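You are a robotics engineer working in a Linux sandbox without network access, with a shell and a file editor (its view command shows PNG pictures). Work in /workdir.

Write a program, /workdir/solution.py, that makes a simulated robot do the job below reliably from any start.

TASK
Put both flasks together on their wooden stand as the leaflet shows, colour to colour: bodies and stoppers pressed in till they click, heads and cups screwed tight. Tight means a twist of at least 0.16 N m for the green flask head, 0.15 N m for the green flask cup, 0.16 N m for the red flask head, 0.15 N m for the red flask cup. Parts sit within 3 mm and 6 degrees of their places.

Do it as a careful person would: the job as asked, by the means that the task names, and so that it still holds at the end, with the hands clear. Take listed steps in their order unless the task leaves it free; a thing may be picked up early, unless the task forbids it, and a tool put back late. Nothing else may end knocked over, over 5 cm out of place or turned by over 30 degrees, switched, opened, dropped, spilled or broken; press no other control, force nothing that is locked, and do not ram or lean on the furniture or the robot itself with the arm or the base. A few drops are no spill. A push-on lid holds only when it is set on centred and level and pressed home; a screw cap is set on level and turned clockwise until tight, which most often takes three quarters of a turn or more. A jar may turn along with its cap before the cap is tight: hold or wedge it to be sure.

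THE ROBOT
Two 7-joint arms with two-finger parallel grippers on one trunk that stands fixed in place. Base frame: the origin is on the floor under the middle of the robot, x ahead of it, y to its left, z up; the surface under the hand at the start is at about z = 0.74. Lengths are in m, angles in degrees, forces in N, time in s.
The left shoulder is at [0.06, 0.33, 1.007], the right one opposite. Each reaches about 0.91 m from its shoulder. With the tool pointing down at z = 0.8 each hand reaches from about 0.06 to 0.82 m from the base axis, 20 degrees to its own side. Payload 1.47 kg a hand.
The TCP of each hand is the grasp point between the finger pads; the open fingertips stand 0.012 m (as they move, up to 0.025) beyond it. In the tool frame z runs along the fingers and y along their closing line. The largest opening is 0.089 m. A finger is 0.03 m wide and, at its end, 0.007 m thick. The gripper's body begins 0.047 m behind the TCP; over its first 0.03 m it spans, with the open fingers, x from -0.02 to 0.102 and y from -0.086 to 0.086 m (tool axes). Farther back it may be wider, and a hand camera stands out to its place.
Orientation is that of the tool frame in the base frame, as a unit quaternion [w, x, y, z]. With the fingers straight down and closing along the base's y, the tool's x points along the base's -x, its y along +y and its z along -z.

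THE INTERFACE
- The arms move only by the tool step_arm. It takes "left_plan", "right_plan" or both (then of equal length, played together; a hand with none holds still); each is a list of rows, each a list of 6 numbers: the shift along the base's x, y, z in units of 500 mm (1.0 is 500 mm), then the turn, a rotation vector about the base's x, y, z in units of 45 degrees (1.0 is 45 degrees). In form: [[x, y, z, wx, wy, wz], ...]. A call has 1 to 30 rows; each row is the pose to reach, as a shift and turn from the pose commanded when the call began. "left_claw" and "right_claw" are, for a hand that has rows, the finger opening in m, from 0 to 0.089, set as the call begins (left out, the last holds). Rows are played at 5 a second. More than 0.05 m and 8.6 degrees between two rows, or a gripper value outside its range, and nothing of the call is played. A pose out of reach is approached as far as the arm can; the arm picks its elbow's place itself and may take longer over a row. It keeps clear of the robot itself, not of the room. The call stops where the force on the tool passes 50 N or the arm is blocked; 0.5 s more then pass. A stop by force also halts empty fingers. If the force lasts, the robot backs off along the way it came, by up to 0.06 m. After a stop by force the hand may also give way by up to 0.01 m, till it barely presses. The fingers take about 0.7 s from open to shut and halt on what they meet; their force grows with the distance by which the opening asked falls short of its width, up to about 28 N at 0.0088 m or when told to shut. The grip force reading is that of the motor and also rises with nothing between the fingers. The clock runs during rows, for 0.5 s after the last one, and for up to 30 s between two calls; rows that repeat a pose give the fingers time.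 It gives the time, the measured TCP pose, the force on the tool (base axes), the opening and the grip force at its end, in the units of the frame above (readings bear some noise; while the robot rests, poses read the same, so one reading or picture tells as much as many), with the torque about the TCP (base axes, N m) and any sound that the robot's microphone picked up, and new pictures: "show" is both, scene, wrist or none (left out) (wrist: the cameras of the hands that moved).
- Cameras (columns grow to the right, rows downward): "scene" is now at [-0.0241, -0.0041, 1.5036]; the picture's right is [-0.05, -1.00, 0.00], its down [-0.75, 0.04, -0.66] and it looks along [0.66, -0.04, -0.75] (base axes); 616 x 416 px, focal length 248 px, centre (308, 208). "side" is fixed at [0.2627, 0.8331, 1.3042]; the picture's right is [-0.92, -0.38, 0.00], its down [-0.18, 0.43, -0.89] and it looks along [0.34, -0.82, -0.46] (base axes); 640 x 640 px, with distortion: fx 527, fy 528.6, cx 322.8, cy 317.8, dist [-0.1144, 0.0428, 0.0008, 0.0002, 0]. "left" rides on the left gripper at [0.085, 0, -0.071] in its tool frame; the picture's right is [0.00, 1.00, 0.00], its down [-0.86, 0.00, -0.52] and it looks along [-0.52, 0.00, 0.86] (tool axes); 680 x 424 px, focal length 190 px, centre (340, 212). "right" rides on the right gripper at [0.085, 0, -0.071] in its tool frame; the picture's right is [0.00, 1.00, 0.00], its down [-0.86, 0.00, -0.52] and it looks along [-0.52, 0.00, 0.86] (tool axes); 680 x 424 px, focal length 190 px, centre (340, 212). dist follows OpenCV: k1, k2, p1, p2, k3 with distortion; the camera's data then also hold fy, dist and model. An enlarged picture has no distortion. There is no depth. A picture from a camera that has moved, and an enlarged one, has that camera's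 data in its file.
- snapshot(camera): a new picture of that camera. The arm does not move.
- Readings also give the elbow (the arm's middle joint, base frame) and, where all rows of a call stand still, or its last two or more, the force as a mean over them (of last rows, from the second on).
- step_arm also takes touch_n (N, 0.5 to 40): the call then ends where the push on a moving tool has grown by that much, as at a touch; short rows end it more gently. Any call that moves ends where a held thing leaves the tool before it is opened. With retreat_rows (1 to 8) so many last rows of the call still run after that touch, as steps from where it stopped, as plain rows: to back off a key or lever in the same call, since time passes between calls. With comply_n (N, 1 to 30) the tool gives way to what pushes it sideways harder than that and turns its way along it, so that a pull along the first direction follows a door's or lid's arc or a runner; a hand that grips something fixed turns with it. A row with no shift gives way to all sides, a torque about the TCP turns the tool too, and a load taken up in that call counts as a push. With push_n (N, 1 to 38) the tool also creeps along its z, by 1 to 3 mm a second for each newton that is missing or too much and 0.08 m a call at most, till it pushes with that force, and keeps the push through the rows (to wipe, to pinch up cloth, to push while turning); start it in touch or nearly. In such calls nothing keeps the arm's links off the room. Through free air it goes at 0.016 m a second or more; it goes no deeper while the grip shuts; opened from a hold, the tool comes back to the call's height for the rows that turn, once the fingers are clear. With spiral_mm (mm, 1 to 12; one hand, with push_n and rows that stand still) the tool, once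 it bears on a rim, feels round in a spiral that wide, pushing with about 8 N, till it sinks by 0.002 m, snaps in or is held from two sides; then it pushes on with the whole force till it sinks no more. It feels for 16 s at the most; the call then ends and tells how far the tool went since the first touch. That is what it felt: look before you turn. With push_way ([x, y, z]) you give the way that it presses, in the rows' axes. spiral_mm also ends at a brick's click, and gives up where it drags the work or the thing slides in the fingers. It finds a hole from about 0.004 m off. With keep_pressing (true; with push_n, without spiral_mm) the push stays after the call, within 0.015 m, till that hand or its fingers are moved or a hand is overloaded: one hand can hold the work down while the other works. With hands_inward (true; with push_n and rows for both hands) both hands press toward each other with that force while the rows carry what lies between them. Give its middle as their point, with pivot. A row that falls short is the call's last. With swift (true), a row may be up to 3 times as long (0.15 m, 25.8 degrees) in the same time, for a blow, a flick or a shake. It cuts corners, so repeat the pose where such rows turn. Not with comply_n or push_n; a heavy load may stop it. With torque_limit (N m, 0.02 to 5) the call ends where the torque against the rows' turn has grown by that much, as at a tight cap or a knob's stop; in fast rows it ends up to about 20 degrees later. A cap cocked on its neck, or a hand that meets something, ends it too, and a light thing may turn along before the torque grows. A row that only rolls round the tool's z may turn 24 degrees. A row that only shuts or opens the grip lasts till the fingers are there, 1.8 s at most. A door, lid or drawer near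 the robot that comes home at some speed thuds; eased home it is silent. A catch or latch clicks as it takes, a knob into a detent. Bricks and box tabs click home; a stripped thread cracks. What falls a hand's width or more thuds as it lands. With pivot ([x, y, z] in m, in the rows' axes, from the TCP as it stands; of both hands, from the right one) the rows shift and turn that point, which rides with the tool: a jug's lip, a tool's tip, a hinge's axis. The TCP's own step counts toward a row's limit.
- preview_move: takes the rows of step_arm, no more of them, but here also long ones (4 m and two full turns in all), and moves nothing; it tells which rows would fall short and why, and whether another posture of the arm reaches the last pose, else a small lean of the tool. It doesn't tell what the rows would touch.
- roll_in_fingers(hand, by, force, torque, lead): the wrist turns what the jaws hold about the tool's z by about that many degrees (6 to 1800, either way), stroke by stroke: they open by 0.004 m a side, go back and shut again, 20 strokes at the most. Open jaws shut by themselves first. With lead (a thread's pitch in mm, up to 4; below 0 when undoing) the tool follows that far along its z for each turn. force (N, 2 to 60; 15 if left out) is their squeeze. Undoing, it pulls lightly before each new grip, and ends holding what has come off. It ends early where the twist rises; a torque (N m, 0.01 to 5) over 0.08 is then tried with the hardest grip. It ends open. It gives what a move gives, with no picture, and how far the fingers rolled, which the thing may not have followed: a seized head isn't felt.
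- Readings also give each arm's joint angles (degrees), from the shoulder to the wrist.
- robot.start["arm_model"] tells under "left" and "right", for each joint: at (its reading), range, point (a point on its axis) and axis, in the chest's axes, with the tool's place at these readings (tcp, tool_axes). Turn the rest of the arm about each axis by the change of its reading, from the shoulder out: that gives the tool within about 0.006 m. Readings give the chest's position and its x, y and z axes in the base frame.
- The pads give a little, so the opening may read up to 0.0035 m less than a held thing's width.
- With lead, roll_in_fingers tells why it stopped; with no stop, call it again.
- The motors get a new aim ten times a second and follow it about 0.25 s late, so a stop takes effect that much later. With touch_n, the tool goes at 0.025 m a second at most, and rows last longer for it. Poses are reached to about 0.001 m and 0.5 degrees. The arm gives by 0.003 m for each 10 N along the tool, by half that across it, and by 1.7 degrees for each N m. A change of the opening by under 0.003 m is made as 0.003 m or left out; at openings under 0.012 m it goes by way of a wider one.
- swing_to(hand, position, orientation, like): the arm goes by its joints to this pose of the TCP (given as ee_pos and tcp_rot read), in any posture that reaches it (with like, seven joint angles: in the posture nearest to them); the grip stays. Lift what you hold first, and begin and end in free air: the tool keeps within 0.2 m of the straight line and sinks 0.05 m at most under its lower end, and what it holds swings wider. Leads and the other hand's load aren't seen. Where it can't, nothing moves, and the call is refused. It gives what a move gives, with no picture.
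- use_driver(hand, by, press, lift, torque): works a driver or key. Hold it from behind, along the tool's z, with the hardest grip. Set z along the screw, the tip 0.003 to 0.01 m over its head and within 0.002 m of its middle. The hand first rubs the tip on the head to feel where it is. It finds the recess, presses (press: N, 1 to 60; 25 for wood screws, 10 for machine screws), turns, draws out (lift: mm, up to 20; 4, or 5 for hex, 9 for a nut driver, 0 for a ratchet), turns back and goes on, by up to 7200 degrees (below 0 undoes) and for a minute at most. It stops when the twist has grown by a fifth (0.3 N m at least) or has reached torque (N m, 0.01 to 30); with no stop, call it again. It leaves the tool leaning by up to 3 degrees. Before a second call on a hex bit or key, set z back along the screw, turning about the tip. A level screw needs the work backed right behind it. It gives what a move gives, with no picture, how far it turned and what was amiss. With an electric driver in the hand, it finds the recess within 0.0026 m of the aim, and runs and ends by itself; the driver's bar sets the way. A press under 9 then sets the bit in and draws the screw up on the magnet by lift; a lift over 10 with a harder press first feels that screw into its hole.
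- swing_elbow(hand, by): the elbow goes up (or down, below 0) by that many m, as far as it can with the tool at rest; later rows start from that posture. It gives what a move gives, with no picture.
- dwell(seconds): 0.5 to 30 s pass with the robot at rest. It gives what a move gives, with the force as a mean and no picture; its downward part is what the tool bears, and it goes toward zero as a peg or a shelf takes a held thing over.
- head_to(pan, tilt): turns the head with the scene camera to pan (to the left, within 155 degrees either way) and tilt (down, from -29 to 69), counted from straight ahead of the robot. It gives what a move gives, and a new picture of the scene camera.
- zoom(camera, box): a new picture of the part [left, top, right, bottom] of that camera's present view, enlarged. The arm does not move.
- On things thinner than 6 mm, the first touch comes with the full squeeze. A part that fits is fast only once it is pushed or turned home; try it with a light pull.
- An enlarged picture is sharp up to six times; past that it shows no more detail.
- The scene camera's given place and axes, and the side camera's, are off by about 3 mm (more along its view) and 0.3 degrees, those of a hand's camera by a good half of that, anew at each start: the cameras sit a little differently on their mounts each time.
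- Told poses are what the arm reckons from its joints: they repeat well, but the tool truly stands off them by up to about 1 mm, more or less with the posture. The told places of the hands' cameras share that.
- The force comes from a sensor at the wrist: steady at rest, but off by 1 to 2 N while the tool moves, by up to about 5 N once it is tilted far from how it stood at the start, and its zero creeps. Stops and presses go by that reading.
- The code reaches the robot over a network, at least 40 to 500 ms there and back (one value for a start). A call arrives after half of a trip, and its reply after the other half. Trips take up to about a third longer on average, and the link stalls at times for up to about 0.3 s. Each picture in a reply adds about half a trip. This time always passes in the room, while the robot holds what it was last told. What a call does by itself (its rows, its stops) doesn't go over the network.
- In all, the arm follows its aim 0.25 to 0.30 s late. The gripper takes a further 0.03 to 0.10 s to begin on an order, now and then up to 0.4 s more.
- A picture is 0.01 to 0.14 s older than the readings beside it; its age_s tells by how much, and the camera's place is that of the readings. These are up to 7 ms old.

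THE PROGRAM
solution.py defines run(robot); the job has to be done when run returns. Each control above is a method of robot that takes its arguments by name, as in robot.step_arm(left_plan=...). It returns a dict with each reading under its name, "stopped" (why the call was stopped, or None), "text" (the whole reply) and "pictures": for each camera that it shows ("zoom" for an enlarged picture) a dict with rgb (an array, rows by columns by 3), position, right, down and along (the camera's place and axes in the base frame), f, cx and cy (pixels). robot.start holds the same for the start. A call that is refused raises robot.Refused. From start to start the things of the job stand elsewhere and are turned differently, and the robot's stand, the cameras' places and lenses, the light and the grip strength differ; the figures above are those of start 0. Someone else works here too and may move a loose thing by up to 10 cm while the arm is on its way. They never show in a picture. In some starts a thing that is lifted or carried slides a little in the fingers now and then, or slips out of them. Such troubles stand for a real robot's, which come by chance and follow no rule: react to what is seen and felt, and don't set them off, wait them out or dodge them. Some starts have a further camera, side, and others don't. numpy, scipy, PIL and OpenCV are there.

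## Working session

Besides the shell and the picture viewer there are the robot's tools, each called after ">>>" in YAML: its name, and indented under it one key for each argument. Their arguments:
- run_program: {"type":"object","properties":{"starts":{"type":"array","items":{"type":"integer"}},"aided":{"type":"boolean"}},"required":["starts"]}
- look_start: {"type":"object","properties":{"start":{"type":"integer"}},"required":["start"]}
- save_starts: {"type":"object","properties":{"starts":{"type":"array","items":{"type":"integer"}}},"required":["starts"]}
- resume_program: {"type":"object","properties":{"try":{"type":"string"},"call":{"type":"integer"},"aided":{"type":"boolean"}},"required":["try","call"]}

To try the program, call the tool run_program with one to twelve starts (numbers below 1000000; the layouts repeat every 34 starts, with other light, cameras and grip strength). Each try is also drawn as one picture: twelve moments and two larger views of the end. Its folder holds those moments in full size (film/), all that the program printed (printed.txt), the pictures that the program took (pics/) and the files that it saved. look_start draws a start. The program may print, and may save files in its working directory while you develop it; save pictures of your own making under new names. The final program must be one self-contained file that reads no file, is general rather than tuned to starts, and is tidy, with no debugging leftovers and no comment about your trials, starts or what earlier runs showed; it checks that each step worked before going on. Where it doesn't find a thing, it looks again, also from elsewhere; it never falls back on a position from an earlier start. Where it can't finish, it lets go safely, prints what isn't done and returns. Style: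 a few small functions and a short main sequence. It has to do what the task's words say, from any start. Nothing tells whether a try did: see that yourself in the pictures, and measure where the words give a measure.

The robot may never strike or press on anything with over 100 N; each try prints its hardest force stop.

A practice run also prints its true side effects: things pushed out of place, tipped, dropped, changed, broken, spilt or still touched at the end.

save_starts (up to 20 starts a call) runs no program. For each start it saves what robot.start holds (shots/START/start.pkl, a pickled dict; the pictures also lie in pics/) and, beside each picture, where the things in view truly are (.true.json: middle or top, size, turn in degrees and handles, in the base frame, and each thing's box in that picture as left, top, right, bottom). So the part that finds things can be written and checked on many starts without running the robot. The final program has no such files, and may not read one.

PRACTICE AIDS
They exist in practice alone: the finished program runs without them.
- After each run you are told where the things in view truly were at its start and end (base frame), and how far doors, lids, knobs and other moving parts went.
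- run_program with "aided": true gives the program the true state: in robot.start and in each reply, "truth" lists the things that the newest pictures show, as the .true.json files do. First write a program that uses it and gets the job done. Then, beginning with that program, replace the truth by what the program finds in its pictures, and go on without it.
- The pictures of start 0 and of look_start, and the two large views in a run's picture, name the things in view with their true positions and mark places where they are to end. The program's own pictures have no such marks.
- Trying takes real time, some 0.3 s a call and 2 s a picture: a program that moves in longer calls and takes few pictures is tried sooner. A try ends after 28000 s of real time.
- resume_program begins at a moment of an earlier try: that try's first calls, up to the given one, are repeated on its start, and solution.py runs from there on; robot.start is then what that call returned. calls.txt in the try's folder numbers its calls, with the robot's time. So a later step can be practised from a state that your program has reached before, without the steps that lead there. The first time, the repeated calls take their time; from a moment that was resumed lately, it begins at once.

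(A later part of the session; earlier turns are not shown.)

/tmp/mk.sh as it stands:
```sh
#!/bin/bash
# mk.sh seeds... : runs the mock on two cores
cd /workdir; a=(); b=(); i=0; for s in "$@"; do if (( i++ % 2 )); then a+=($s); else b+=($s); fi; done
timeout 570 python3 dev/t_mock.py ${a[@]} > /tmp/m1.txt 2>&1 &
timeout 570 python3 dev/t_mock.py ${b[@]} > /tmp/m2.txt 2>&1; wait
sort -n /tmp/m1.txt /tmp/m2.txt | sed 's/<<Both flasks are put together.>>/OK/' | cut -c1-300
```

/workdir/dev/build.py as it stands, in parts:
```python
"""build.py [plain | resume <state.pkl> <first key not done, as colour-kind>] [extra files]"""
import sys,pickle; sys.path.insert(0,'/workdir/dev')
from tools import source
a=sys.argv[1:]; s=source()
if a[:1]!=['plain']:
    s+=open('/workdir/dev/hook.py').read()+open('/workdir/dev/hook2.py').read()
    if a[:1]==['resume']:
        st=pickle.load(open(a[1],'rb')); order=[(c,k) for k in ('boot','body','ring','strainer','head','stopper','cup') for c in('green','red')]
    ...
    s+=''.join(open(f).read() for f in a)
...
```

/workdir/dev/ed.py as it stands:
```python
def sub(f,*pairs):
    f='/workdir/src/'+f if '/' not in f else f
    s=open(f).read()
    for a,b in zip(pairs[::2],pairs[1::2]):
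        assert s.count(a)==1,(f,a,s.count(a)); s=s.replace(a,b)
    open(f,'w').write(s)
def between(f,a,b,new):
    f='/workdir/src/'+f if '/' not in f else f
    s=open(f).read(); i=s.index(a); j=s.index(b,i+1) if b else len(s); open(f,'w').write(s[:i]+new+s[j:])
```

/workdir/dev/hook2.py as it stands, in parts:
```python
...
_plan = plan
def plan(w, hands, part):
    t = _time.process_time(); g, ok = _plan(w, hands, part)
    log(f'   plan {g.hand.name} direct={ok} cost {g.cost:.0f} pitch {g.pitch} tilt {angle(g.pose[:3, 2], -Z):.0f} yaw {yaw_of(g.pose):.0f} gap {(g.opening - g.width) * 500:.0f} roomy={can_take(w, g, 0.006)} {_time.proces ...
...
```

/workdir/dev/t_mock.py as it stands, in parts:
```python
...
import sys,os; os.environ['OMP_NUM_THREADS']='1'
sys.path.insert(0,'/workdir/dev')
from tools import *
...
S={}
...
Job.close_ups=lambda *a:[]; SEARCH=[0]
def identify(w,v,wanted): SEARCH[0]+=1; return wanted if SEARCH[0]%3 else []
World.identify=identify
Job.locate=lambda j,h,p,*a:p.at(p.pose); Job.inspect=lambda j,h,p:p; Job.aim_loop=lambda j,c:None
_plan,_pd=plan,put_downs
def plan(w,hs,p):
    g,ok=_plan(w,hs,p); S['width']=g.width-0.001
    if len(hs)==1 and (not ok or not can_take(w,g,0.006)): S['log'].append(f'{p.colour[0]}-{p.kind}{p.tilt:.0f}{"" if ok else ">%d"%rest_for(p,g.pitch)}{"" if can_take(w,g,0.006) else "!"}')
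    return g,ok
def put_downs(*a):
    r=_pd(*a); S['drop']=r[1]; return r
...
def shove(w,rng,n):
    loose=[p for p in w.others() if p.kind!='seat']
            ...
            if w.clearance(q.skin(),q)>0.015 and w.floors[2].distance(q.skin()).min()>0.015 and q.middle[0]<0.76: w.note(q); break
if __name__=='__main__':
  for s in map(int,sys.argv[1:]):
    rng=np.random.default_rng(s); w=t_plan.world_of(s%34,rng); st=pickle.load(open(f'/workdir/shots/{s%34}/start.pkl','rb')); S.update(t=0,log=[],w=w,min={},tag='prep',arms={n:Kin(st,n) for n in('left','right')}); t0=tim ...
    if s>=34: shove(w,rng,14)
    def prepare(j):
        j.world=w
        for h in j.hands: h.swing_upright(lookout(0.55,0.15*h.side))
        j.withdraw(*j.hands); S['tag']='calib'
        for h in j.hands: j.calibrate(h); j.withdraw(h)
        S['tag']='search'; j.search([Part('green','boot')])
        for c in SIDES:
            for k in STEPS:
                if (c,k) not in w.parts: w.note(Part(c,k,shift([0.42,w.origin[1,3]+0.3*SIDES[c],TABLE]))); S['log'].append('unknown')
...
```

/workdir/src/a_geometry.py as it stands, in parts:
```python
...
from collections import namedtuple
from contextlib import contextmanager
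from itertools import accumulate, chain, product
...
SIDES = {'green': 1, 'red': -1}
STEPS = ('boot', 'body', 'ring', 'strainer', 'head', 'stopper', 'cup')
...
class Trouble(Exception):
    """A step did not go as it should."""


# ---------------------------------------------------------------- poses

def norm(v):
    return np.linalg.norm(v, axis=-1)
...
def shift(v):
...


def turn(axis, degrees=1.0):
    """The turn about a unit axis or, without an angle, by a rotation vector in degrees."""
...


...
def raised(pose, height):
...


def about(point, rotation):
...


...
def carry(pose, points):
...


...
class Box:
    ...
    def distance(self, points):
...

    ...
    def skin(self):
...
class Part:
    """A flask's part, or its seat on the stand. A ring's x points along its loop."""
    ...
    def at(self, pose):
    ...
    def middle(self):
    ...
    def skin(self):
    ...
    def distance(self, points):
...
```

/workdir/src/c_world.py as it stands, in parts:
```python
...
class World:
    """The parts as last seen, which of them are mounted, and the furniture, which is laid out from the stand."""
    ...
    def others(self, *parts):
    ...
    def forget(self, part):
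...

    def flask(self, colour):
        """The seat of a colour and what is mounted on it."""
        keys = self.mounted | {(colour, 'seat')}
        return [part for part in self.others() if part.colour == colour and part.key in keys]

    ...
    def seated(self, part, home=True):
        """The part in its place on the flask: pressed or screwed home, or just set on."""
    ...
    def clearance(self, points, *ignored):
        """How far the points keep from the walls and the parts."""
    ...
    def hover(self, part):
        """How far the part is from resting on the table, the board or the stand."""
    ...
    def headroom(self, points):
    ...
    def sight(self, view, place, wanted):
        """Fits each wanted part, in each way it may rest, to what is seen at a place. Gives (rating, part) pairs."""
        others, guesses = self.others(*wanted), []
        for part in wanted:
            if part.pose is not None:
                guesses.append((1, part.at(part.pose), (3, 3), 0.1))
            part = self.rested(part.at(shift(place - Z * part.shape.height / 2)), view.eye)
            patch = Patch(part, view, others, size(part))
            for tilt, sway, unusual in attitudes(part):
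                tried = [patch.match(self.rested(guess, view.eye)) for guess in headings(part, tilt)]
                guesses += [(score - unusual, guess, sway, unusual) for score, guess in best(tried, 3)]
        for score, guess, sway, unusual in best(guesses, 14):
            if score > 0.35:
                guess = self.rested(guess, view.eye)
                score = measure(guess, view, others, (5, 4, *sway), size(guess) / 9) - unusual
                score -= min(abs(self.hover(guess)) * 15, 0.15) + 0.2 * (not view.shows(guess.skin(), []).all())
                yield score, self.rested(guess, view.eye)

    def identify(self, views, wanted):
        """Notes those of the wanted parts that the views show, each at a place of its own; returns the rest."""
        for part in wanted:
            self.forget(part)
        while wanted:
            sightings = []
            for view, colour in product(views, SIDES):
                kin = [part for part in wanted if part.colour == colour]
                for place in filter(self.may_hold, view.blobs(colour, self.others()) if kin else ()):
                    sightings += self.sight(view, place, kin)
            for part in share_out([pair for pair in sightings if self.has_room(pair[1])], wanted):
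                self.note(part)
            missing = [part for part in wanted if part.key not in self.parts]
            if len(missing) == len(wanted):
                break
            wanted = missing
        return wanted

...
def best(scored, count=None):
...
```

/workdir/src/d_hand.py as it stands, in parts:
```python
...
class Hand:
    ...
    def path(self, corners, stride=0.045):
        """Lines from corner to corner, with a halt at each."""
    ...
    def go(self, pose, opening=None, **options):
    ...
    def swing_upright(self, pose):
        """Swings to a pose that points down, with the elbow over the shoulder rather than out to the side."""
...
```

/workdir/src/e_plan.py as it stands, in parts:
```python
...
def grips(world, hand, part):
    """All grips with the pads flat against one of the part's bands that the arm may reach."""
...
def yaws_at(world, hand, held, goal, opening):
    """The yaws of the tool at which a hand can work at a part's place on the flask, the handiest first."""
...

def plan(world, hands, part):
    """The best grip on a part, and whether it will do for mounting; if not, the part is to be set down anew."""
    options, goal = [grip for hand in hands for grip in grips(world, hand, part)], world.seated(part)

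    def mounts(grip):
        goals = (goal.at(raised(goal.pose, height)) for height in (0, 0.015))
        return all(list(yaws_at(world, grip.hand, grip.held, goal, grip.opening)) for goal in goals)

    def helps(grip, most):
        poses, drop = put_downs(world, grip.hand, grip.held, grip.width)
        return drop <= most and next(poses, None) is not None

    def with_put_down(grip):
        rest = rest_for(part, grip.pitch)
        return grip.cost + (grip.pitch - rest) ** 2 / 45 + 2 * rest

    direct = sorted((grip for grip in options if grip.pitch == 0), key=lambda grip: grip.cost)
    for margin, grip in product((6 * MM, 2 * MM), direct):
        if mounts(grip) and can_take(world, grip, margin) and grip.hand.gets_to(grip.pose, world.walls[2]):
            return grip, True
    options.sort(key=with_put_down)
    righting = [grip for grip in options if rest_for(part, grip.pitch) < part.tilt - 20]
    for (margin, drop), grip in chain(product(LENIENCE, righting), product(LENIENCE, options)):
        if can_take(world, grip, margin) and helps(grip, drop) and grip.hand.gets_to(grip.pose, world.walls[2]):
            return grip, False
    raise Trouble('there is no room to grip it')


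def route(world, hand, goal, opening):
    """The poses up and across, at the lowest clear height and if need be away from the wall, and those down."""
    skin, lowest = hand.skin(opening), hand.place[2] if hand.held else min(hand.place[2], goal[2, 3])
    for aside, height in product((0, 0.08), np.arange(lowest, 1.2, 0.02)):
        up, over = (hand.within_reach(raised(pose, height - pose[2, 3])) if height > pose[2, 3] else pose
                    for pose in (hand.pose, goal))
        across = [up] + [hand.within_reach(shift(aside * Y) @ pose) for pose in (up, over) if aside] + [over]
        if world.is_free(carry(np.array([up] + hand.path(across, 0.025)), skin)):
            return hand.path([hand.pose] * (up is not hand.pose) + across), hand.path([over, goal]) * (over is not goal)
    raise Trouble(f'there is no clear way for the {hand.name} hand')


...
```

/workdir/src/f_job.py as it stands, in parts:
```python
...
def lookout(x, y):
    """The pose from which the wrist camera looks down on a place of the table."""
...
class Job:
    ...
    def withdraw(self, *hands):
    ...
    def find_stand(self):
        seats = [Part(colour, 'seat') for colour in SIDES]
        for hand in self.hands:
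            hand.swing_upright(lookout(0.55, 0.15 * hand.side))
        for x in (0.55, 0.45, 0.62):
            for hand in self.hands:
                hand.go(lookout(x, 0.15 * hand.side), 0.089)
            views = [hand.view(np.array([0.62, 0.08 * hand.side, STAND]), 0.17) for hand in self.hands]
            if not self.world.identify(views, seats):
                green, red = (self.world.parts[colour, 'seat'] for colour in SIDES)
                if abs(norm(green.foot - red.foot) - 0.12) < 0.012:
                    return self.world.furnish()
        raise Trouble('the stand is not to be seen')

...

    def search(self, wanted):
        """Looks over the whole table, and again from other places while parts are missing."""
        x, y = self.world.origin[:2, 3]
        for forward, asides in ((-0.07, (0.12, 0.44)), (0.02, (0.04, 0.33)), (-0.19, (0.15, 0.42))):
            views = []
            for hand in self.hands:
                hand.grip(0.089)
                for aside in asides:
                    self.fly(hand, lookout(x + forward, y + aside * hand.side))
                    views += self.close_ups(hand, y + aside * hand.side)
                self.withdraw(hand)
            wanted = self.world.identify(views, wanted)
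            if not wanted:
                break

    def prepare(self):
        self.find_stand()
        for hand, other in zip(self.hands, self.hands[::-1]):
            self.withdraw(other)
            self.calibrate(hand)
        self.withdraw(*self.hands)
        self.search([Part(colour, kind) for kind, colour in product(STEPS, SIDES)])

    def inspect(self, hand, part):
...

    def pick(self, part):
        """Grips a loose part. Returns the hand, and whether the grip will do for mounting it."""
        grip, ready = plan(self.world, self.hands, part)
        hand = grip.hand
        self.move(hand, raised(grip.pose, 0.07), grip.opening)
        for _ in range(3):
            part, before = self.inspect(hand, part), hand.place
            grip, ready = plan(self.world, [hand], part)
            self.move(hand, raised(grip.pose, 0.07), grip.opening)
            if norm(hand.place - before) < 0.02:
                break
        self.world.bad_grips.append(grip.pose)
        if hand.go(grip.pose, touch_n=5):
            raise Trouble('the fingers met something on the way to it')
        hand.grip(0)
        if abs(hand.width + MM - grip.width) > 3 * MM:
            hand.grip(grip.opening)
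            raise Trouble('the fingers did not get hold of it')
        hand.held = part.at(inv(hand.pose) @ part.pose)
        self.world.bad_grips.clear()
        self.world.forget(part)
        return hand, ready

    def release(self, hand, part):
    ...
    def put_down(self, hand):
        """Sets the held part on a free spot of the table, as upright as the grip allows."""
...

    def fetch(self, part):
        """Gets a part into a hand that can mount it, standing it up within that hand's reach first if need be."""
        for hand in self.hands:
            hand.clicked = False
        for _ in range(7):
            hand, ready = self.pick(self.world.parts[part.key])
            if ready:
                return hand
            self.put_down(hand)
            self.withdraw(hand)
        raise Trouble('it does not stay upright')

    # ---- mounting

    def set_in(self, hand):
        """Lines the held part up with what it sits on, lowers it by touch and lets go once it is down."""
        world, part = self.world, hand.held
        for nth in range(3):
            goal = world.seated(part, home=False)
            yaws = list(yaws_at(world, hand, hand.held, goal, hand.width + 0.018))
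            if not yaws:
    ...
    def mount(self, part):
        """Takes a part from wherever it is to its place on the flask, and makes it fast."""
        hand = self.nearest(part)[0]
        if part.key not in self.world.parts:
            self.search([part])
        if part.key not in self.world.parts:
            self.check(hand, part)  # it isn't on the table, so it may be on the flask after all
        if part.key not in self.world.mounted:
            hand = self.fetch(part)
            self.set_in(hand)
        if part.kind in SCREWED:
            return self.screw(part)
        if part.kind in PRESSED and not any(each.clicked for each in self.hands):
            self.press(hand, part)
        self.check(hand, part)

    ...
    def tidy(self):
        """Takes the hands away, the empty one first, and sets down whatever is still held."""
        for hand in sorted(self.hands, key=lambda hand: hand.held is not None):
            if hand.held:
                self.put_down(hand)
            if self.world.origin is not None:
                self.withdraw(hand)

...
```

View /workdir/runs/028_start69/film.png

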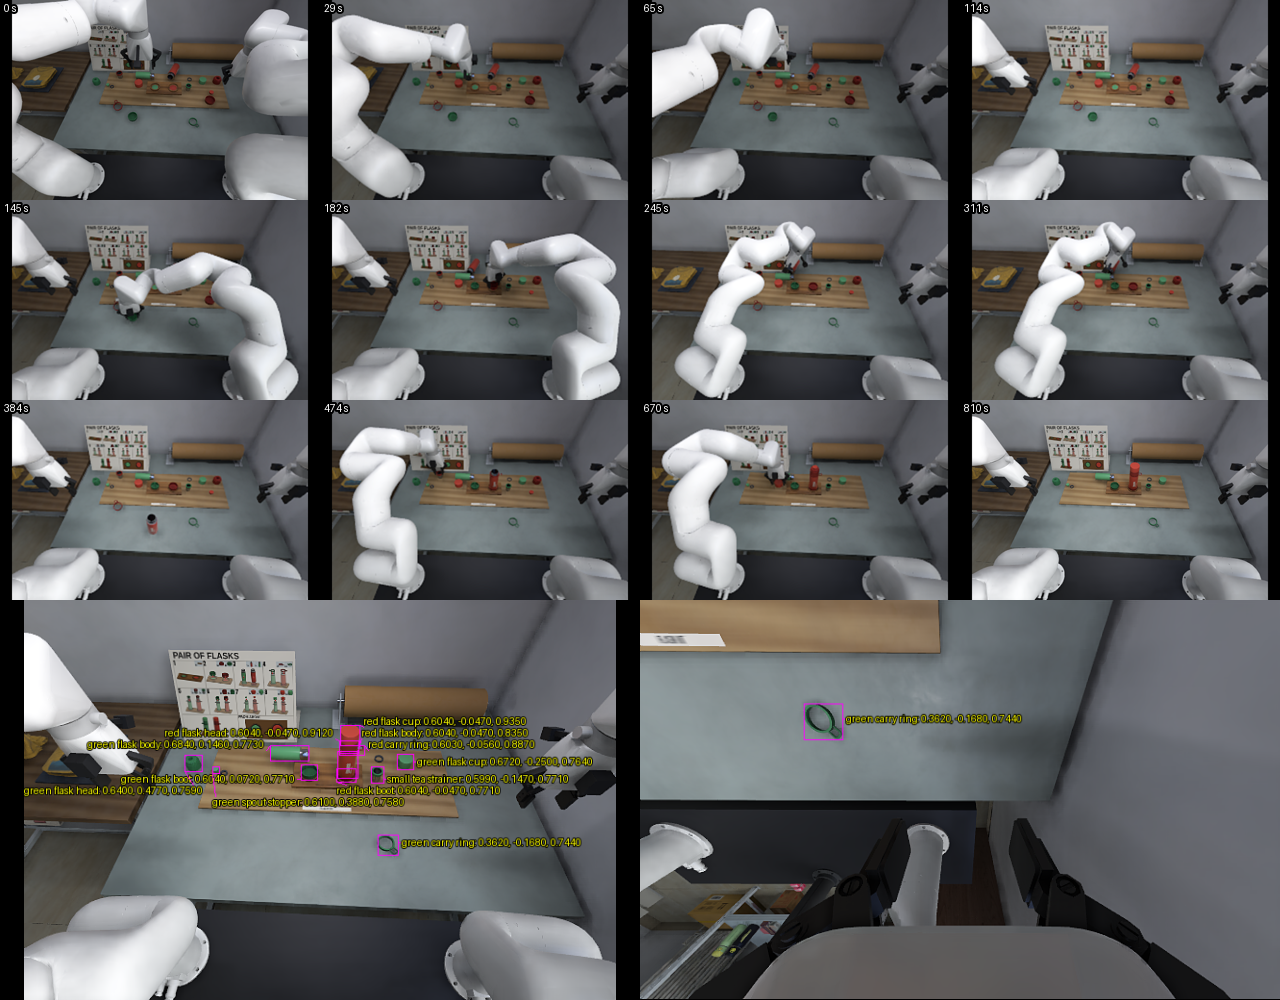

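```bash
cd /workdir; cp -r src /tmp/src_028; cat > /tmp/e1.py <<'EOF'
import sys; sys.path.insert(0,'/workdir/dev')
from ed import *
sub('a_geometry.py','from contextlib import contextmanager','from contextlib import contextmanager, suppress',
'''    """A step did not go as it should."""
''','''    """A step did not go as it should."""


class NoRoom(Trouble):
    """The fingers can't get at a part."""
''')
sub('c_world.py','''    def flask(self, colour):''','''    def neighbours(self, part):
        """The loose things round a part, the nearest first."""
        loose = [other for other in self.others(part) if other.kind != 'seat' and other.key not in self.mounted]
        gaps = [(-other.distance(part.skin()).min(), other) for other in loose]
        return [other for gap, other in best(gaps) if -gap < 0.06]

    def flask(self, colour):''',
'''        for part in wanted:
            self.forget(part)
        while wanted:''','''        while wanted:''')
sub('e_plan.py','''def plan(world, hands, part):
    """The best grip on a part, and whether it will do for mounting; if not, the part is to be set down anew."""
    options, goal = [grip for hand in hands for grip in grips(world, hand, part)], world.seated(part)
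''','''def plan(world, hands, part, goal):
    """The best grip on a part, and whether it will do for mounting; if not, the part is to be set down anew."""
    options = [grip for hand in hands for grip in grips(world, hand, part)]
''',
'''        goals = (goal.at(raised(goal.pose, height)) for height in (0, 0.015))
        return all(list(yaws_at(world, grip.hand, grip.held, goal, grip.opening)) for goal in goals)
''','''        places = (goal.at(raised(goal.pose, height)) for height in (0, 0.015))
        return all(list(yaws_at(world, grip.hand, grip.held, place, grip.opening)) for place in places)
''',
'for grip in options if grip.pitch == 0)','for grip in options if goal and grip.pitch == 0)',
"raise Trouble('there is no room to grip it')","raise NoRoom('there is no room to grip it')",
'''    for aside, height in product((0, 0.08), np.arange(lowest, 1.2, 0.02)):''',
'''    off_wall = shift(Y * max(0.022 - world.walls[2].distance(carry(hand.pose, skin)).min(), 0)) @ hand.pose
    for aside, height in product((0, 0.08), np.arange(lowest, 1.2, 0.02)):''',
'for pose in (hand.pose, goal))','for pose in (off_wall, goal))',
'return hand.path([hand.pose] * (up is not hand.pose) + across), hand','return hand.path([hand.pose] + across), hand')
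sub('f_job.py','''        seats = [Part(colour, 'seat') for colour in SIDES]
        for hand in self.hands:
            hand.swing_upright(lookout(0.55, 0.15 * hand.side))
        for x in (0.55, 0.45, 0.62):
''','''        for hand in self.hands:
            hand.swing_upright(lookout(0.55, 0.15 * hand.side))
        for x in (0.55, 0.45, 0.62):
            self.world.parts.clear()
''',
'if not self.world.identify(views, seats):',"if not self.world.identify(views, [Part(colour, 'seat') for colour in SIDES]):",
'''    def search(self, wanted):
        """Looks over the whole table, and again from other places while parts are missing."""
''','''    def search(self):
        """Looks anew for all that isn't mounted, over the whole table, and from other places while parts are missing."""
        wanted = [Part(colour, kind) for kind, colour in product(STEPS, SIDES) if (colour, kind) not in self.world.mounted]
        for part in wanted:
            self.world.forget(part)
''',
'''        self.withdraw(*self.hands)
        self.search([Part(colour, kind) for kind, colour in product(STEPS, SIDES)])
''','''        self.withdraw(*self.hands)
        self.search()
''',
'self.search([part])','self.search()',
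'''    def pick(self, part):
        """Grips a loose part. Returns the hand, and whether the grip will do for mounting it."""
        grip, ready = plan(self.world, self.hands, part)''','''    def pick(self, part, goal=None):
        """Grips a loose part. Returns the hand, and whether the grip will do for mounting it at the goal."""
        grip, ready = plan(self.world, self.hands, part, goal)''',
'plan(self.world, [hand], part)','plan(self.world, [hand], part, goal)')
between('f_job.py','    def fetch(self, part):','    # ---- mounting','''    def unload(self, hand):
        """Sets down what a hand holds: on a free spot or, if it can't be taken to one, right where it is."""
        for _ in range(3):
            if hand.held:
                with suppress(Trouble):
                    self.put_down(hand)
        if hand.held:
            hand.go(raised(hand.pose, -self.world.headroom(carry(hand.pose, hand.skin()))), touch_n=3)
            self.release(hand, hand.load)

    def pick_or_make_room(self, part):
        """Grips a part or, if the fingers can't get at it, something that is in their way."""
        with suppress(NoRoom):
            return self.pick(part, self.world.seated(part))
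        for other in self.world.neighbours(part):
            with suppress(NoRoom):
                self.tidy()
                return self.pick(other)
        raise NoRoom('there is no room to grip it')

    def fetch(self, part):
        """Gets a part into a hand that can mount it, standing it up within that hand's reach first if need be."""
        for hand in self.hands:
            hand.clicked = False
        try:
            for _ in range(7):
                hand, ready = self.pick_or_make_room(self.world.parts[part.key])
                if ready:
                    return hand
                self.put_down(hand)
                self.withdraw(hand)
            raise Trouble('it does not stay upright')
        finally:
            self.world.forget(part)

''')
sub('f_job.py','''            if hand.held:
                self.put_down(hand)
            if self.world.origin is not None:''','''            self.unload(hand)
            if self.world.origin is not None:''')
sub('/workdir/dev/hook2.py','def plan(w, hands, part):','def plan(w, hands, part, goal):','_plan(w, hands, part)','_plan(w, hands, part, goal)')
sub('/workdir/dev/t_mock.py','def plan(w,hs,p):\n    g,ok=_plan(w,hs,p)','def plan(w,hs,p,goal):\n    g,ok=_plan(w,hs,p,goal)',
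"def identify(w,v,wanted): SEARCH[0]+=1; return wanted if SEARCH[0]%3 else []",
"""def identify(w,v,wanted):
    SEARCH[0]+=1
    if S['tag']=='search' and SEARCH[0]%3: return wanted
    for p in wanted:
        if p.key in TRUE: w.note(TRUE[p.key])
    return []
TRUE={}; _note=World.note
def note(w,p,**k): TRUE[p.key]=p; _note(w,p,**k)
World.note=note""",
"j.search([Part('green','boot')])","TRUE.clear(); TRUE.update(w.parts); j.search(); SEARCH[0]=0",
"    if s>=34: shove(w,rng,14)","    if s>=1000: crowd(w,rng)\n    elif s>=34: shove(w,rng,14)",
"if __name__=='__main__':",'''def crowd(w,rng):
    loose=[p for p in w.others() if p.kind!='seat']; done=0
    for i in rng.permutation(len(loose)):
        p=loose[i]
        for _ in range(300):
            q=p.at(shift(turn(Z,rng.uniform(0,360))[:3,0]*rng.uniform(.03,.1))@about(p.middle,turn(Z,rng.uniform(-60,60)))@p.pose); q=q.at(raised(q.pose,0.03)); q=q.at(raised(q.pose,-w.hover(q)))
            if 0<w.clearance(q.skin(),q)<0.003 and w.floors[2].distance(q.skin()).min()>0.002 and q.middle[0]<0.76 and min(b.distance(q.skin()).min() for b in w.walls)>0.01: w.note(q); done+=1; S['log'].append(f'<<{p}>>'); break
        if done==2: break
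if __name__=='__main__':''')
EOF
python3 /tmp/e1.py; awk 'length>120{print FILENAME": "FNR}' src/*; grep -n "def search" -A6 src/f_job.py
```

```text
src/f_job.py: 111
src/f_job.py: 112
110:    def search(self):
111-        """Looks anew for all that isn't mounted, over the whole table, and from other places while parts are missing."""
112-        wanted = [Part(colour, kind) for kind, colour in product(STEPS, SIDES) if (colour, kind) not in self.world.mounted]
113-        for part in wanted:
114-            self.world.forget(part)
115-        x, y = self.world.origin[:2, 3]
116-        for forward, asides in ((-0.07, (0.12, 0.44)), (0.02, (0.04, 0.33)), (-0.19, (0.15, 0.42))):
```

```bash
cd /workdir; cat > /tmp/e2.py <<'EOF'
import sys; sys.path.insert(0,'/workdir/dev')
from ed import *
sub('f_job.py','''Looks anew for all that isn't mounted, over the whole table, and from other places while parts are missing.''','''Looks over the whole table for all that isn't mounted, and again from elsewhere while parts are missing.''',
"[Part(colour, kind) for kind, colour in product(STEPS, SIDES) if (colour, kind) not in self.world.mounted]","[Part(*key) for key in product(SIDES, STEPS) if key not in self.world.mounted]")
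EOF
python3 /tmp/e2.py; awk 'length>120{print FILENAME": "FNR}' src/*; nproc; /tmp/mk.sh 0 1 1000 1001 1002 1003 1004 1005 1006 1007 1008 1009 1010 1011
```

```text
2
0 48s t607 swings 61 limit 13 g-headl; J3 -72 g-bodyl; swing 53 r-cup; elbow 368 g-cup; wrist 236 search*; OK
1 41s t614 swings 61 limit 14 r-headl; J3 -56 calibr; swing 53 r-cup; elbow 173 prep*; wrist 218 search*; OK
1000 58s t711 swings 66 limit -8 r-bodyl; J3 -46 searchl; swing 53 r-cup; elbow 251 prep*; wrist 238 search*; <<red stopper>> <<red head>> OK
1001 35s t585 swings 60 limit 14 r-headl; J3 -56 calibr; swing 53 r-cup; elbow 272 prep*; wrist 218 search*; <<green stopper>> <<red stopper>> OK
1002 52s t650 swings 63 limit 15 g-headl; J3 -57 searchl; swing 53 r-cup; elbow 405 r-stopper; wrist 245 search*; <<green stopper>> <<red cup>> OK
1003 55s t711 swings 66 limit 12 r-cupr; J3 -114 g-stopperl; swing 51 g-stopper; elbow 131 prep*; wrist 191 r-cup*; <<green cup>> <<red strainer>> OK
1004 60s t692 swings 65 limit 13 g-cupr; J3 -49 prepr; swing 53 r-cup; elbow 243 prep*; wrist 227 search*; <<green body>> <<green head>> OK
1005 55s t690 swings 65 limit 16 r-headr; J3 -139 g-cupr; swing 53 r-cup; elbow 161 r-body; wrist 127 r-stopper; <<red cup>> <<green stopper>> OK
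1006 46s t658 swings 63 limit 12 r-cupr; J3 -63 calibr; swing 53 r-cup; elbow 130 prep*; wrist 191 r-cup*; <<red stopper>> <<green body>> OK
1007 57s t636 swings 62 limit 13 g-cupr; J3 -47 searchl; swing 53 r-cup; elbow 216 prep*; wrist 227 search*; <<green cup>> <<red stopper>> OK
1008 47s t646 swings 63 limit 12 r-cupr; J3 -65 g-ringl; swing 53 r-cup; elbow 156 prep*; wrist 191 r-cup*; <<red head>> <<green stopper>> OK
1009 59s t740 swings 67 limit 6 g-cupl; J3 -129 r-stopperr; swing 47 r-stopper; elbow 248 prep*; wrist 227 search*; <<green ring>> <<green body>> OK
1010 46s t676 swings 64 limit 13 g-bodyr; J3 -87 prepl; swing 53 r-cup; elbow 111 g-body*; wrist 172 r-boot; <<red stopper>> <<green cup>> OK
1011 62s t613 swings 61 limit 14 r-headl; J3 -92 prepl; swing 53 r-cup; elbow 227 prep*; wrist 218 search*; <<red stopper>> <<red cup>> OK
```

```bash
cd /workdir; python3 dev/build.py resume runs/028_start69/state112.pkl green-body; (nohup python3 dev/t_mock.py $(seq 1012 1071) > /tmp/crowd.txt 2>&1 &)
```

```text
(no output)
```

>>> resume_program:
  try: "028_start69"
  call: 112
  aided: true

```text
start 69: the program ran to its end; ended at 1290 s after 484 calls; force stops 0; side effects: none; picture: runs/034_start69/film.png
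truly, at the start (base frame, m): green flask boot middle [0.38, 0.185, 0.75], turned 118.0 degrees; green carry ring middle [0.362, -0.168, 0.744], turned -140.0 degrees; small tea strainer middle [0.599, -0.147, 0.771], turned -83.0 degrees; red flask boot middle [0.512, -0.276, 0.759], turned -88.0 degrees; red carry ring middle [0.455, 0.291, 0.752], turned 30.0 degrees; large tea strainer middle [0.695, 0.322, 0.771], turned -96.0 degrees; green flask body middle [0.698, 0.145, 0.773], turned -121.0 degrees; green flask head middle [0.64, 0.477, 0.759], turned -100.0 degrees; green spout stopper middle [0.61, 0.388, 0.758], turned 135.0 degrees; green flask cup middle [0.672, -0.25, 0.764], turned -90.0 degrees; red flask body middle [0.741, -0.051, 0.777], turned -19.0 degrees; red flask head middle [0.679, -0.348, 0.768], turned -93.0 degrees; red spout stopper middle [0.575, -0.295, 0.758], turned 13.0 degrees; red flask cup middle [0.629, 0.182, 0.764], turned -78.0 degrees; flask stand middle [0.603, 0.01, 0.758], turned -90.0 degrees; flask kit board middle [0.603, 0.01, 0.747], turned -90.0 degrees
truly, at the end (base frame, m): green flask boot middle [0.604, 0.072, 0.771], turned 138.0 degrees; green carry ring middle [0.605, 0.081, 0.869], turned 90.0 degrees; small tea strainer middle [0.605, 0.073, 0.875], turned -88.0 degrees; red flask boot middle [0.604, -0.048, 0.771], turned -61.0 degrees; red carry ring middle [0.604, -0.056, 0.887], turned -94.0 degrees; large tea strainer middle [0.604, -0.048, 0.893], turned -146.0 degrees; green flask body middle [0.604, 0.072, 0.826], turned 114.0 degrees; green flask head middle [0.604, 0.072, 0.894], turned -127.0 degrees; green spout stopper middle [0.604, 0.072, 0.914], turned 111.0 degrees; green flask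 cup middle [0.604, 0.072, 0.917], turned -55.0 degrees; red flask body middle [0.604, -0.048, 0.835], turned -113.0 degrees; red flask head middle [0.604, -0.048, 0.912], turned -64.0 degrees; red spout stopper middle [0.604, -0.048, 0.932], turned 39.0 degrees; red flask cup middle [0.604, -0.048, 0.935], turned -127.0 degrees
#6 green body: the fingers met something on the way to it
#288 red head: it found no way there; nothing moved
#484 Both flasks are put together.
end t1290 calls 484
```

```bash
cd /workdir; grep -v "locate\|in_place" runs/034_start69/log.txt | head -50 | cut -c1-170; cut -c1-20,100- /tmp/crowd.txt | sed 's/<<Both flasks are put together.>>/OK/' | awk '{printf "%s ", $1; $1=""; n=index($0,"<<"); print substr($0,n)}' | cut -c1-200; python3 dev/build.py resume runs/028_start101/state171.pkl red-body
```

```text
  mount green body (after #0, t0)
  pick green body green body (after #0, t0)
    #1 preview right every row is in reach
   plan right direct=False cost 97 pitch 45 tilt 45 yaw 88 gap 9 roomy=True 0.4s
    #2 t197 step_ r plan=19 claw=0.066 [694.7 123.8 860.4] F [ 0.5 -0.2 -0.1] Tz 0.08 w 66.0 J [ 22  59  10  58  42  48 -86] 
   #3 inspect green body [89.1 88.9 57.  26.2] moved [-11.2  -2.    0.1] [684.3 144.8 773.4] t90.6 ERR [ 0.3 -1.2  0.4] t90
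    #4 preview right every row is in reach
   plan right direct=False cost 88 pitch 45 tilt 46 yaw 88 gap 9 roomy=True 0.2s
    #5 t200 step_ r plan=4 claw=0.066 [684.2 122.1 860.6] F [0.4 0.1 0. ] Tz 0.07 w 66.0 J [ 21  56  12  64  44  46 -89] 
    #6 t203 step_ r plan=3 touch_n=5 [683.4 122.1 808.3] F [-0.2  0.4  1.3] Tz 0.09 w 66.0 J [ 21  61  13  64  44  42 -93] STOP stopped in row 2 (right hand): the force o
PRINT green body: the fingers met something on the way to it
    #7 t206 step_ r plan=8 [ 683.5  122.2 1023.2] F [ 0.4  0.1 -0.1] Tz 0.07 w 66.0 J [ 21  48  11  53  36  60 -74] 
    #8 t209 swing r [ 329.6 -420.6 1029.1] F [0.1 0.4 0.1] Tz 0.00 w 66.0 J [ -4 -40 -11 140  -7  79 -11] 
  mount green body (after #8, t209)
  search (after #8, t209)
    #9 t210 step_ l plan=1 claw=0.089 [ 330.2  419.4 1030.6] F [ 0.1 -0.1  0.1] Tz 0.00 w 88.8 J [ -4 -40 -11 140  -7  79 -11] 
    #10 t212 swing l [ 482.9  129.3 1070.1] F [0.3 0.  0. ] Tz 0.04 w 88.8 J [ -2 -24  28 132  -3  43  29] 
    #17 t216 swing l [ 483.1  450.1 1069.9] F [ 0.4 -0.1  0.2] Tz 0.05 w 88.8 J [ -1 -30 -16 138   0  42 -17] 
    #23 t220 swing l [ 330.6  419.1 1029.7] F [ 0.2 -0.2 -0.1] Tz 0.00 w 88.8 J [ -4 -40 -11 140  -7  79 -11] 
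    #24 t221 step_ r plan=1 claw=0.089 [ 330.4 -419.9 1029.3] F [0.4 0.4 0.1] Tz 0.00 w 88.8 J [ -4 -40 -11 140  -7  79 -11] 
    #25 t223 swing r [ 482.6 -111.  1069.4] F [0.6 0.4 0. ] Tz -0.09 w 88.8 J [ -2 -23  31 130  -4  44  32] 
    #32 t227 swing r [ 482.8 -431.8 1069.4] F [ 0.4 -0.1  0. ] Tz -0.05 w 88.8 J [ -1 -31 -14 139   0  42 -15] 
    #37 t231 swing r [ 330.6 -419.6 1030. ] F [ 0.3  0.6 -0.4] Tz 0.01 w 88.8 J [ -4 -40 -11 140  -7  79 -11] 
   identify 17 views; missing
     green body [683.4 146.3 773.1] t89.9 ERR [-0.6  0.3  0.1] t90
     green ring [ 368.5 -162.3  744.5] t0.0 y-140 ERR [-0.   0.2  0.5] t0 y-140.0
     green strainer [ 601.1 -150.4  771. ] t0.1 ERR [ 2.1 -3.4  0. ] t0
     green head [639.5 477.9 759. ] t0.1 ERR [-0.5  0.9  0. ] t0
     green stopper [609.4 388.7 758. ] t0.0 ERR [-0.6  0.7  0. ] t0
     green cup [ 673.4 -253.6  764.1] t0.2 ERR [ 1.4 -3.6  0.1] t0
     red body [790.3  91.5 772.7] t85.3 ERR [ 1.3 -2.5  0.7] t86
     red ring [446.9 287.9 750.4] t12.1 y30 ERR [-0.8  1.2 -1.6] t13 y30.0
     red strainer [694.6 323.  771. ] t0.1 ERR [-0.4  1.   0. ] t0
     red head [ 680.3 -351.   768. ] t0.1 ERR [ 1.3 -3.   0. ] t0
     red stopper [ 576.6 -297.4  758. ] t0.0 ERR [ 1.6 -2.4  0. ] t0
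     red cup [628.  182.9 764.1] t0.1 ERR [-1.   0.9  0.1] t0
  pick green body green body (after #37, t231)
    #38 preview left every row is in reach
   plan left direct=False cost 168 pitch 45 tilt 47 yaw -86 gap 4 roomy=False 1.6s
    #39 t266 step_ l plan=18 claw=0.056 [676.7 126.4 864.3] F [0.1 0.1 0.3] Tz 0.02 w 55.9 J [ 28  54  10  63 -53  87 -37] 
   #40 inspect green body [105.4 105.3  10.5   5.5] moved [ 1.3 -0.8 -0. ] [684.7 145.5 773.1] t90.1 ERR [ 0.7 -0.5  0.1] t90
    #41 preview left every row is in reach
   plan left direct=False cost 160 pitch 45 tilt 47 yaw -86 gap 4 roomy=False 0.5s
    #42 t269 step_ l plan=4 claw=0.056 [677.6 124.7 864.1] F [ 0.2  0.1 -0.1] Tz 0.03 w 55.9 J [ 28  54  10  61 -52  87 -37] 
    #43 t273 step_ l plan=3 touch_n=5 [678.5 125.  794.7] F [0.1 0.1 0.7] Tz 0.02 w 55.9 J [ 28  61   9  61 -53  83 -33] 
    #44 t275 step_ l plan=1 claw=0.0 [678.6 125.1 794.7] F [0.5 0.  0.4] Tz 0.02 w 47.5 J [ 28  61   9  60 -53  83 -34] 
  put_down left (after #44, t275)
    #45 preview left every row is in reach
    #46 t280 step_ l plan=19 [406.7 -27.7 894. ] F [ 0.4  0.1 -1.4] Tz -0.08 w 47.5 J [ -26    9   61  134   60   38 -114] 
    #47 t283 step_ l plan=3 touch_n=10 [407.5 -28.7 847.9] F [-0.1  0.1 -1.3] Tz -0.03 w 47.5 J [ -22   20   58  134   58   29 -118] 
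1012 <<green cup>> <<green stopper>> OK
1013 <<red strainer>> <<green stopper>> OK
1014 <<green head>> <<green stopper>> OK
1015 <<green strainer>> <<red head>> OK
1016 <<green stopper>> <<green cup>> OK
1017 <<green body>> <<red strainer>> OK
1018 <<red body>> <<green ring>> OK
1019 <<red cup>> <<red boot>> OK
1020 <<red boot>> <<red stopper>> OK
1021 <<green body>> <<red ring>> OK
1022 <<red body>> <<green strainer>> OK
1023 <<red strainer>> <<red head>> OK
1024 <<red cup>> <<green strainer>> OK
1025 <<red cup>> <<green stopper>> OK
1026 <<red strainer>> <<red head>> OK
1027 <<red cup>> <<green cup>> OK
1028 <<green stopper>> <<red cup>> OK
1029 <<green strainer>> <<green stopper>> OK
1030 <<green strainer>> <<red cup>> OK
1031 <<red cup>> <<green strainer>> OK
1032 <<red boot>> <<red stopper>> OK
1033 <<green stopper>> <<red body>> OK
1034 <<red stopper>> <<green head>> OK
1035 <<green cup>> <<green boot>> OK
1036 <<red cup>> <<red strainer>> OK
1037 <<red head>> <<red ring>> OK
1038 <<red ring>> <<green ring>> OK
1039 <<green body>> <<green strainer>> OK
1040 <<red strainer>> <<green strainer>> OK
1041 <<red strainer>> <<red cup>> OK
1042 <<green stopper>> <<red body>> OK
1043 <<green cup>> <<red body>> OK
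1044 <<red body>> <<red stopper>> OK
1045 <<green stopper>> <<red head>> OK
1046 <<red cup>> <<green body>> OK
1047 <<green body>> <<red stopper>> OK
1048 <<red stopper>> <<green body>> OK
1049 <<red head>> <<red ring>> OK
1050 <<green head>> <<green stopper>> OK
1051 <<red body>> <<green stopper>> OK
1052 <<red strainer>> <<green ring>> OK
1053 <<green cup>> <<red head>> OK
1054 <<green head>> <<red stopper>> OK
1055 <<green body>> <<green cup>> OK
1056 <<red body>> <<green body>> OK
1057 <<red stopper>> <<green strainer>> OK
1058 <<green body>> <<green strainer>> OK
1059 <<red body>> <<green strainer>> OK
1060 <<green strainer>> <<green cup>> OK
1061 <<red head>> <<green strainer>> OK
1062 <<green strainer>> <<green head>> OK
1063 <<red boot>> <<red body>> OK
1064 <<green strainer>> <<red strainer>> OK
1065 <<green body>> <<red head>> OK
1066 <<red body>> <<green ring>> OK
1067 <<red head>> <<red body>> OK
1068 <<green ring>> <<green body>> OK
1069 <<green body>> <<green ring>> OK
1070 <<green boot>> <<red strainer>> OK
1071 <<red cup>> <<green boot>> OK
```

>>> resume_program:
  try: "028_start101"
  call: 171
  aided: true

```text
start 101: the program ran to its end; ended at 1234 s after 467 calls; force stops 0; side effects: none; picture: runs/035_start101/film.png
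truly, at the start (base frame, m): green flask boot middle [0.481, 0.101, 0.759], turned 77.0 degrees; green carry ring middle [0.437, -0.263, 0.748], turned 37.0 degrees; small tea strainer middle [0.566, -0.421, 0.771], turned 146.0 degrees; red flask boot middle [0.482, -0.152, 0.759], turned -48.0 degrees; red carry ring middle [0.485, 0.222, 0.753], turned 31.0 degrees; large tea strainer middle [0.628, 0.424, 0.762], turned -52.0 degrees; green flask body middle [0.728, 0.29, 0.773], turned 175.0 degrees; green flask head middle [0.623, 0.236, 0.768], turned -138.0 degrees; green spout stopper middle [0.733, 0.128, 0.758], turned 166.0 degrees; green flask cup middle [0.757, -0.209, 0.761], turned -20.0 degrees; red flask body middle [0.686, -0.426, 0.776], turned 43.0 degrees; red flask head middle [0.699, -0.313, 0.768], turned 4.0 degrees; red spout stopper middle [0.685, -0.251, 0.758], turned -171.0 degrees; red flask cup middle [0.627, 0.143, 0.764], turned 3.0 degrees; flask stand middle [0.603, -0.04, 0.758], turned -90.0 degrees; flask kit board middle [0.603, -0.04, 0.747], turned -90.0 degrees
truly, at the end (base frame, m): green flask boot middle [0.604, 0.02, 0.771], turned 49.0 degrees; green carry ring middle [0.605, 0.028, 0.869], turned 91.0 degrees; small tea strainer middle [0.605, 0.02, 0.875], turned 173.0 degrees; red flask boot middle [0.604, -0.1, 0.771], turned -25.0 degrees; red carry ring middle [0.604, -0.108, 0.887], turned -92.0 degrees; large tea strainer middle [0.604, -0.1, 0.893], turned -83.0 degrees; green flask body middle [0.604, 0.02, 0.826], turned 66.0 degrees; green flask head middle [0.604, 0.02, 0.894], turned -167.0 degrees; green spout stopper middle [0.604, 0.02, 0.914], turned -162.0 degrees; green flask cup middle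 [0.604, 0.02, 0.917], turned -119.0 degrees; red flask body middle [0.604, -0.1, 0.835], turned 78.0 degrees; red flask head middle [0.604, -0.1, 0.912], turned 58.0 degrees; red spout stopper middle [0.604, -0.1, 0.932], turned -146.0 degrees; red flask cup middle [0.604, -0.1, 0.935], turned -39.0 degrees
#279 green cup: the fingers did not get hold of it
#304 green cup: it slipped out of the fingers
#467 Both flasks are put together.
end t1234 calls 467
```

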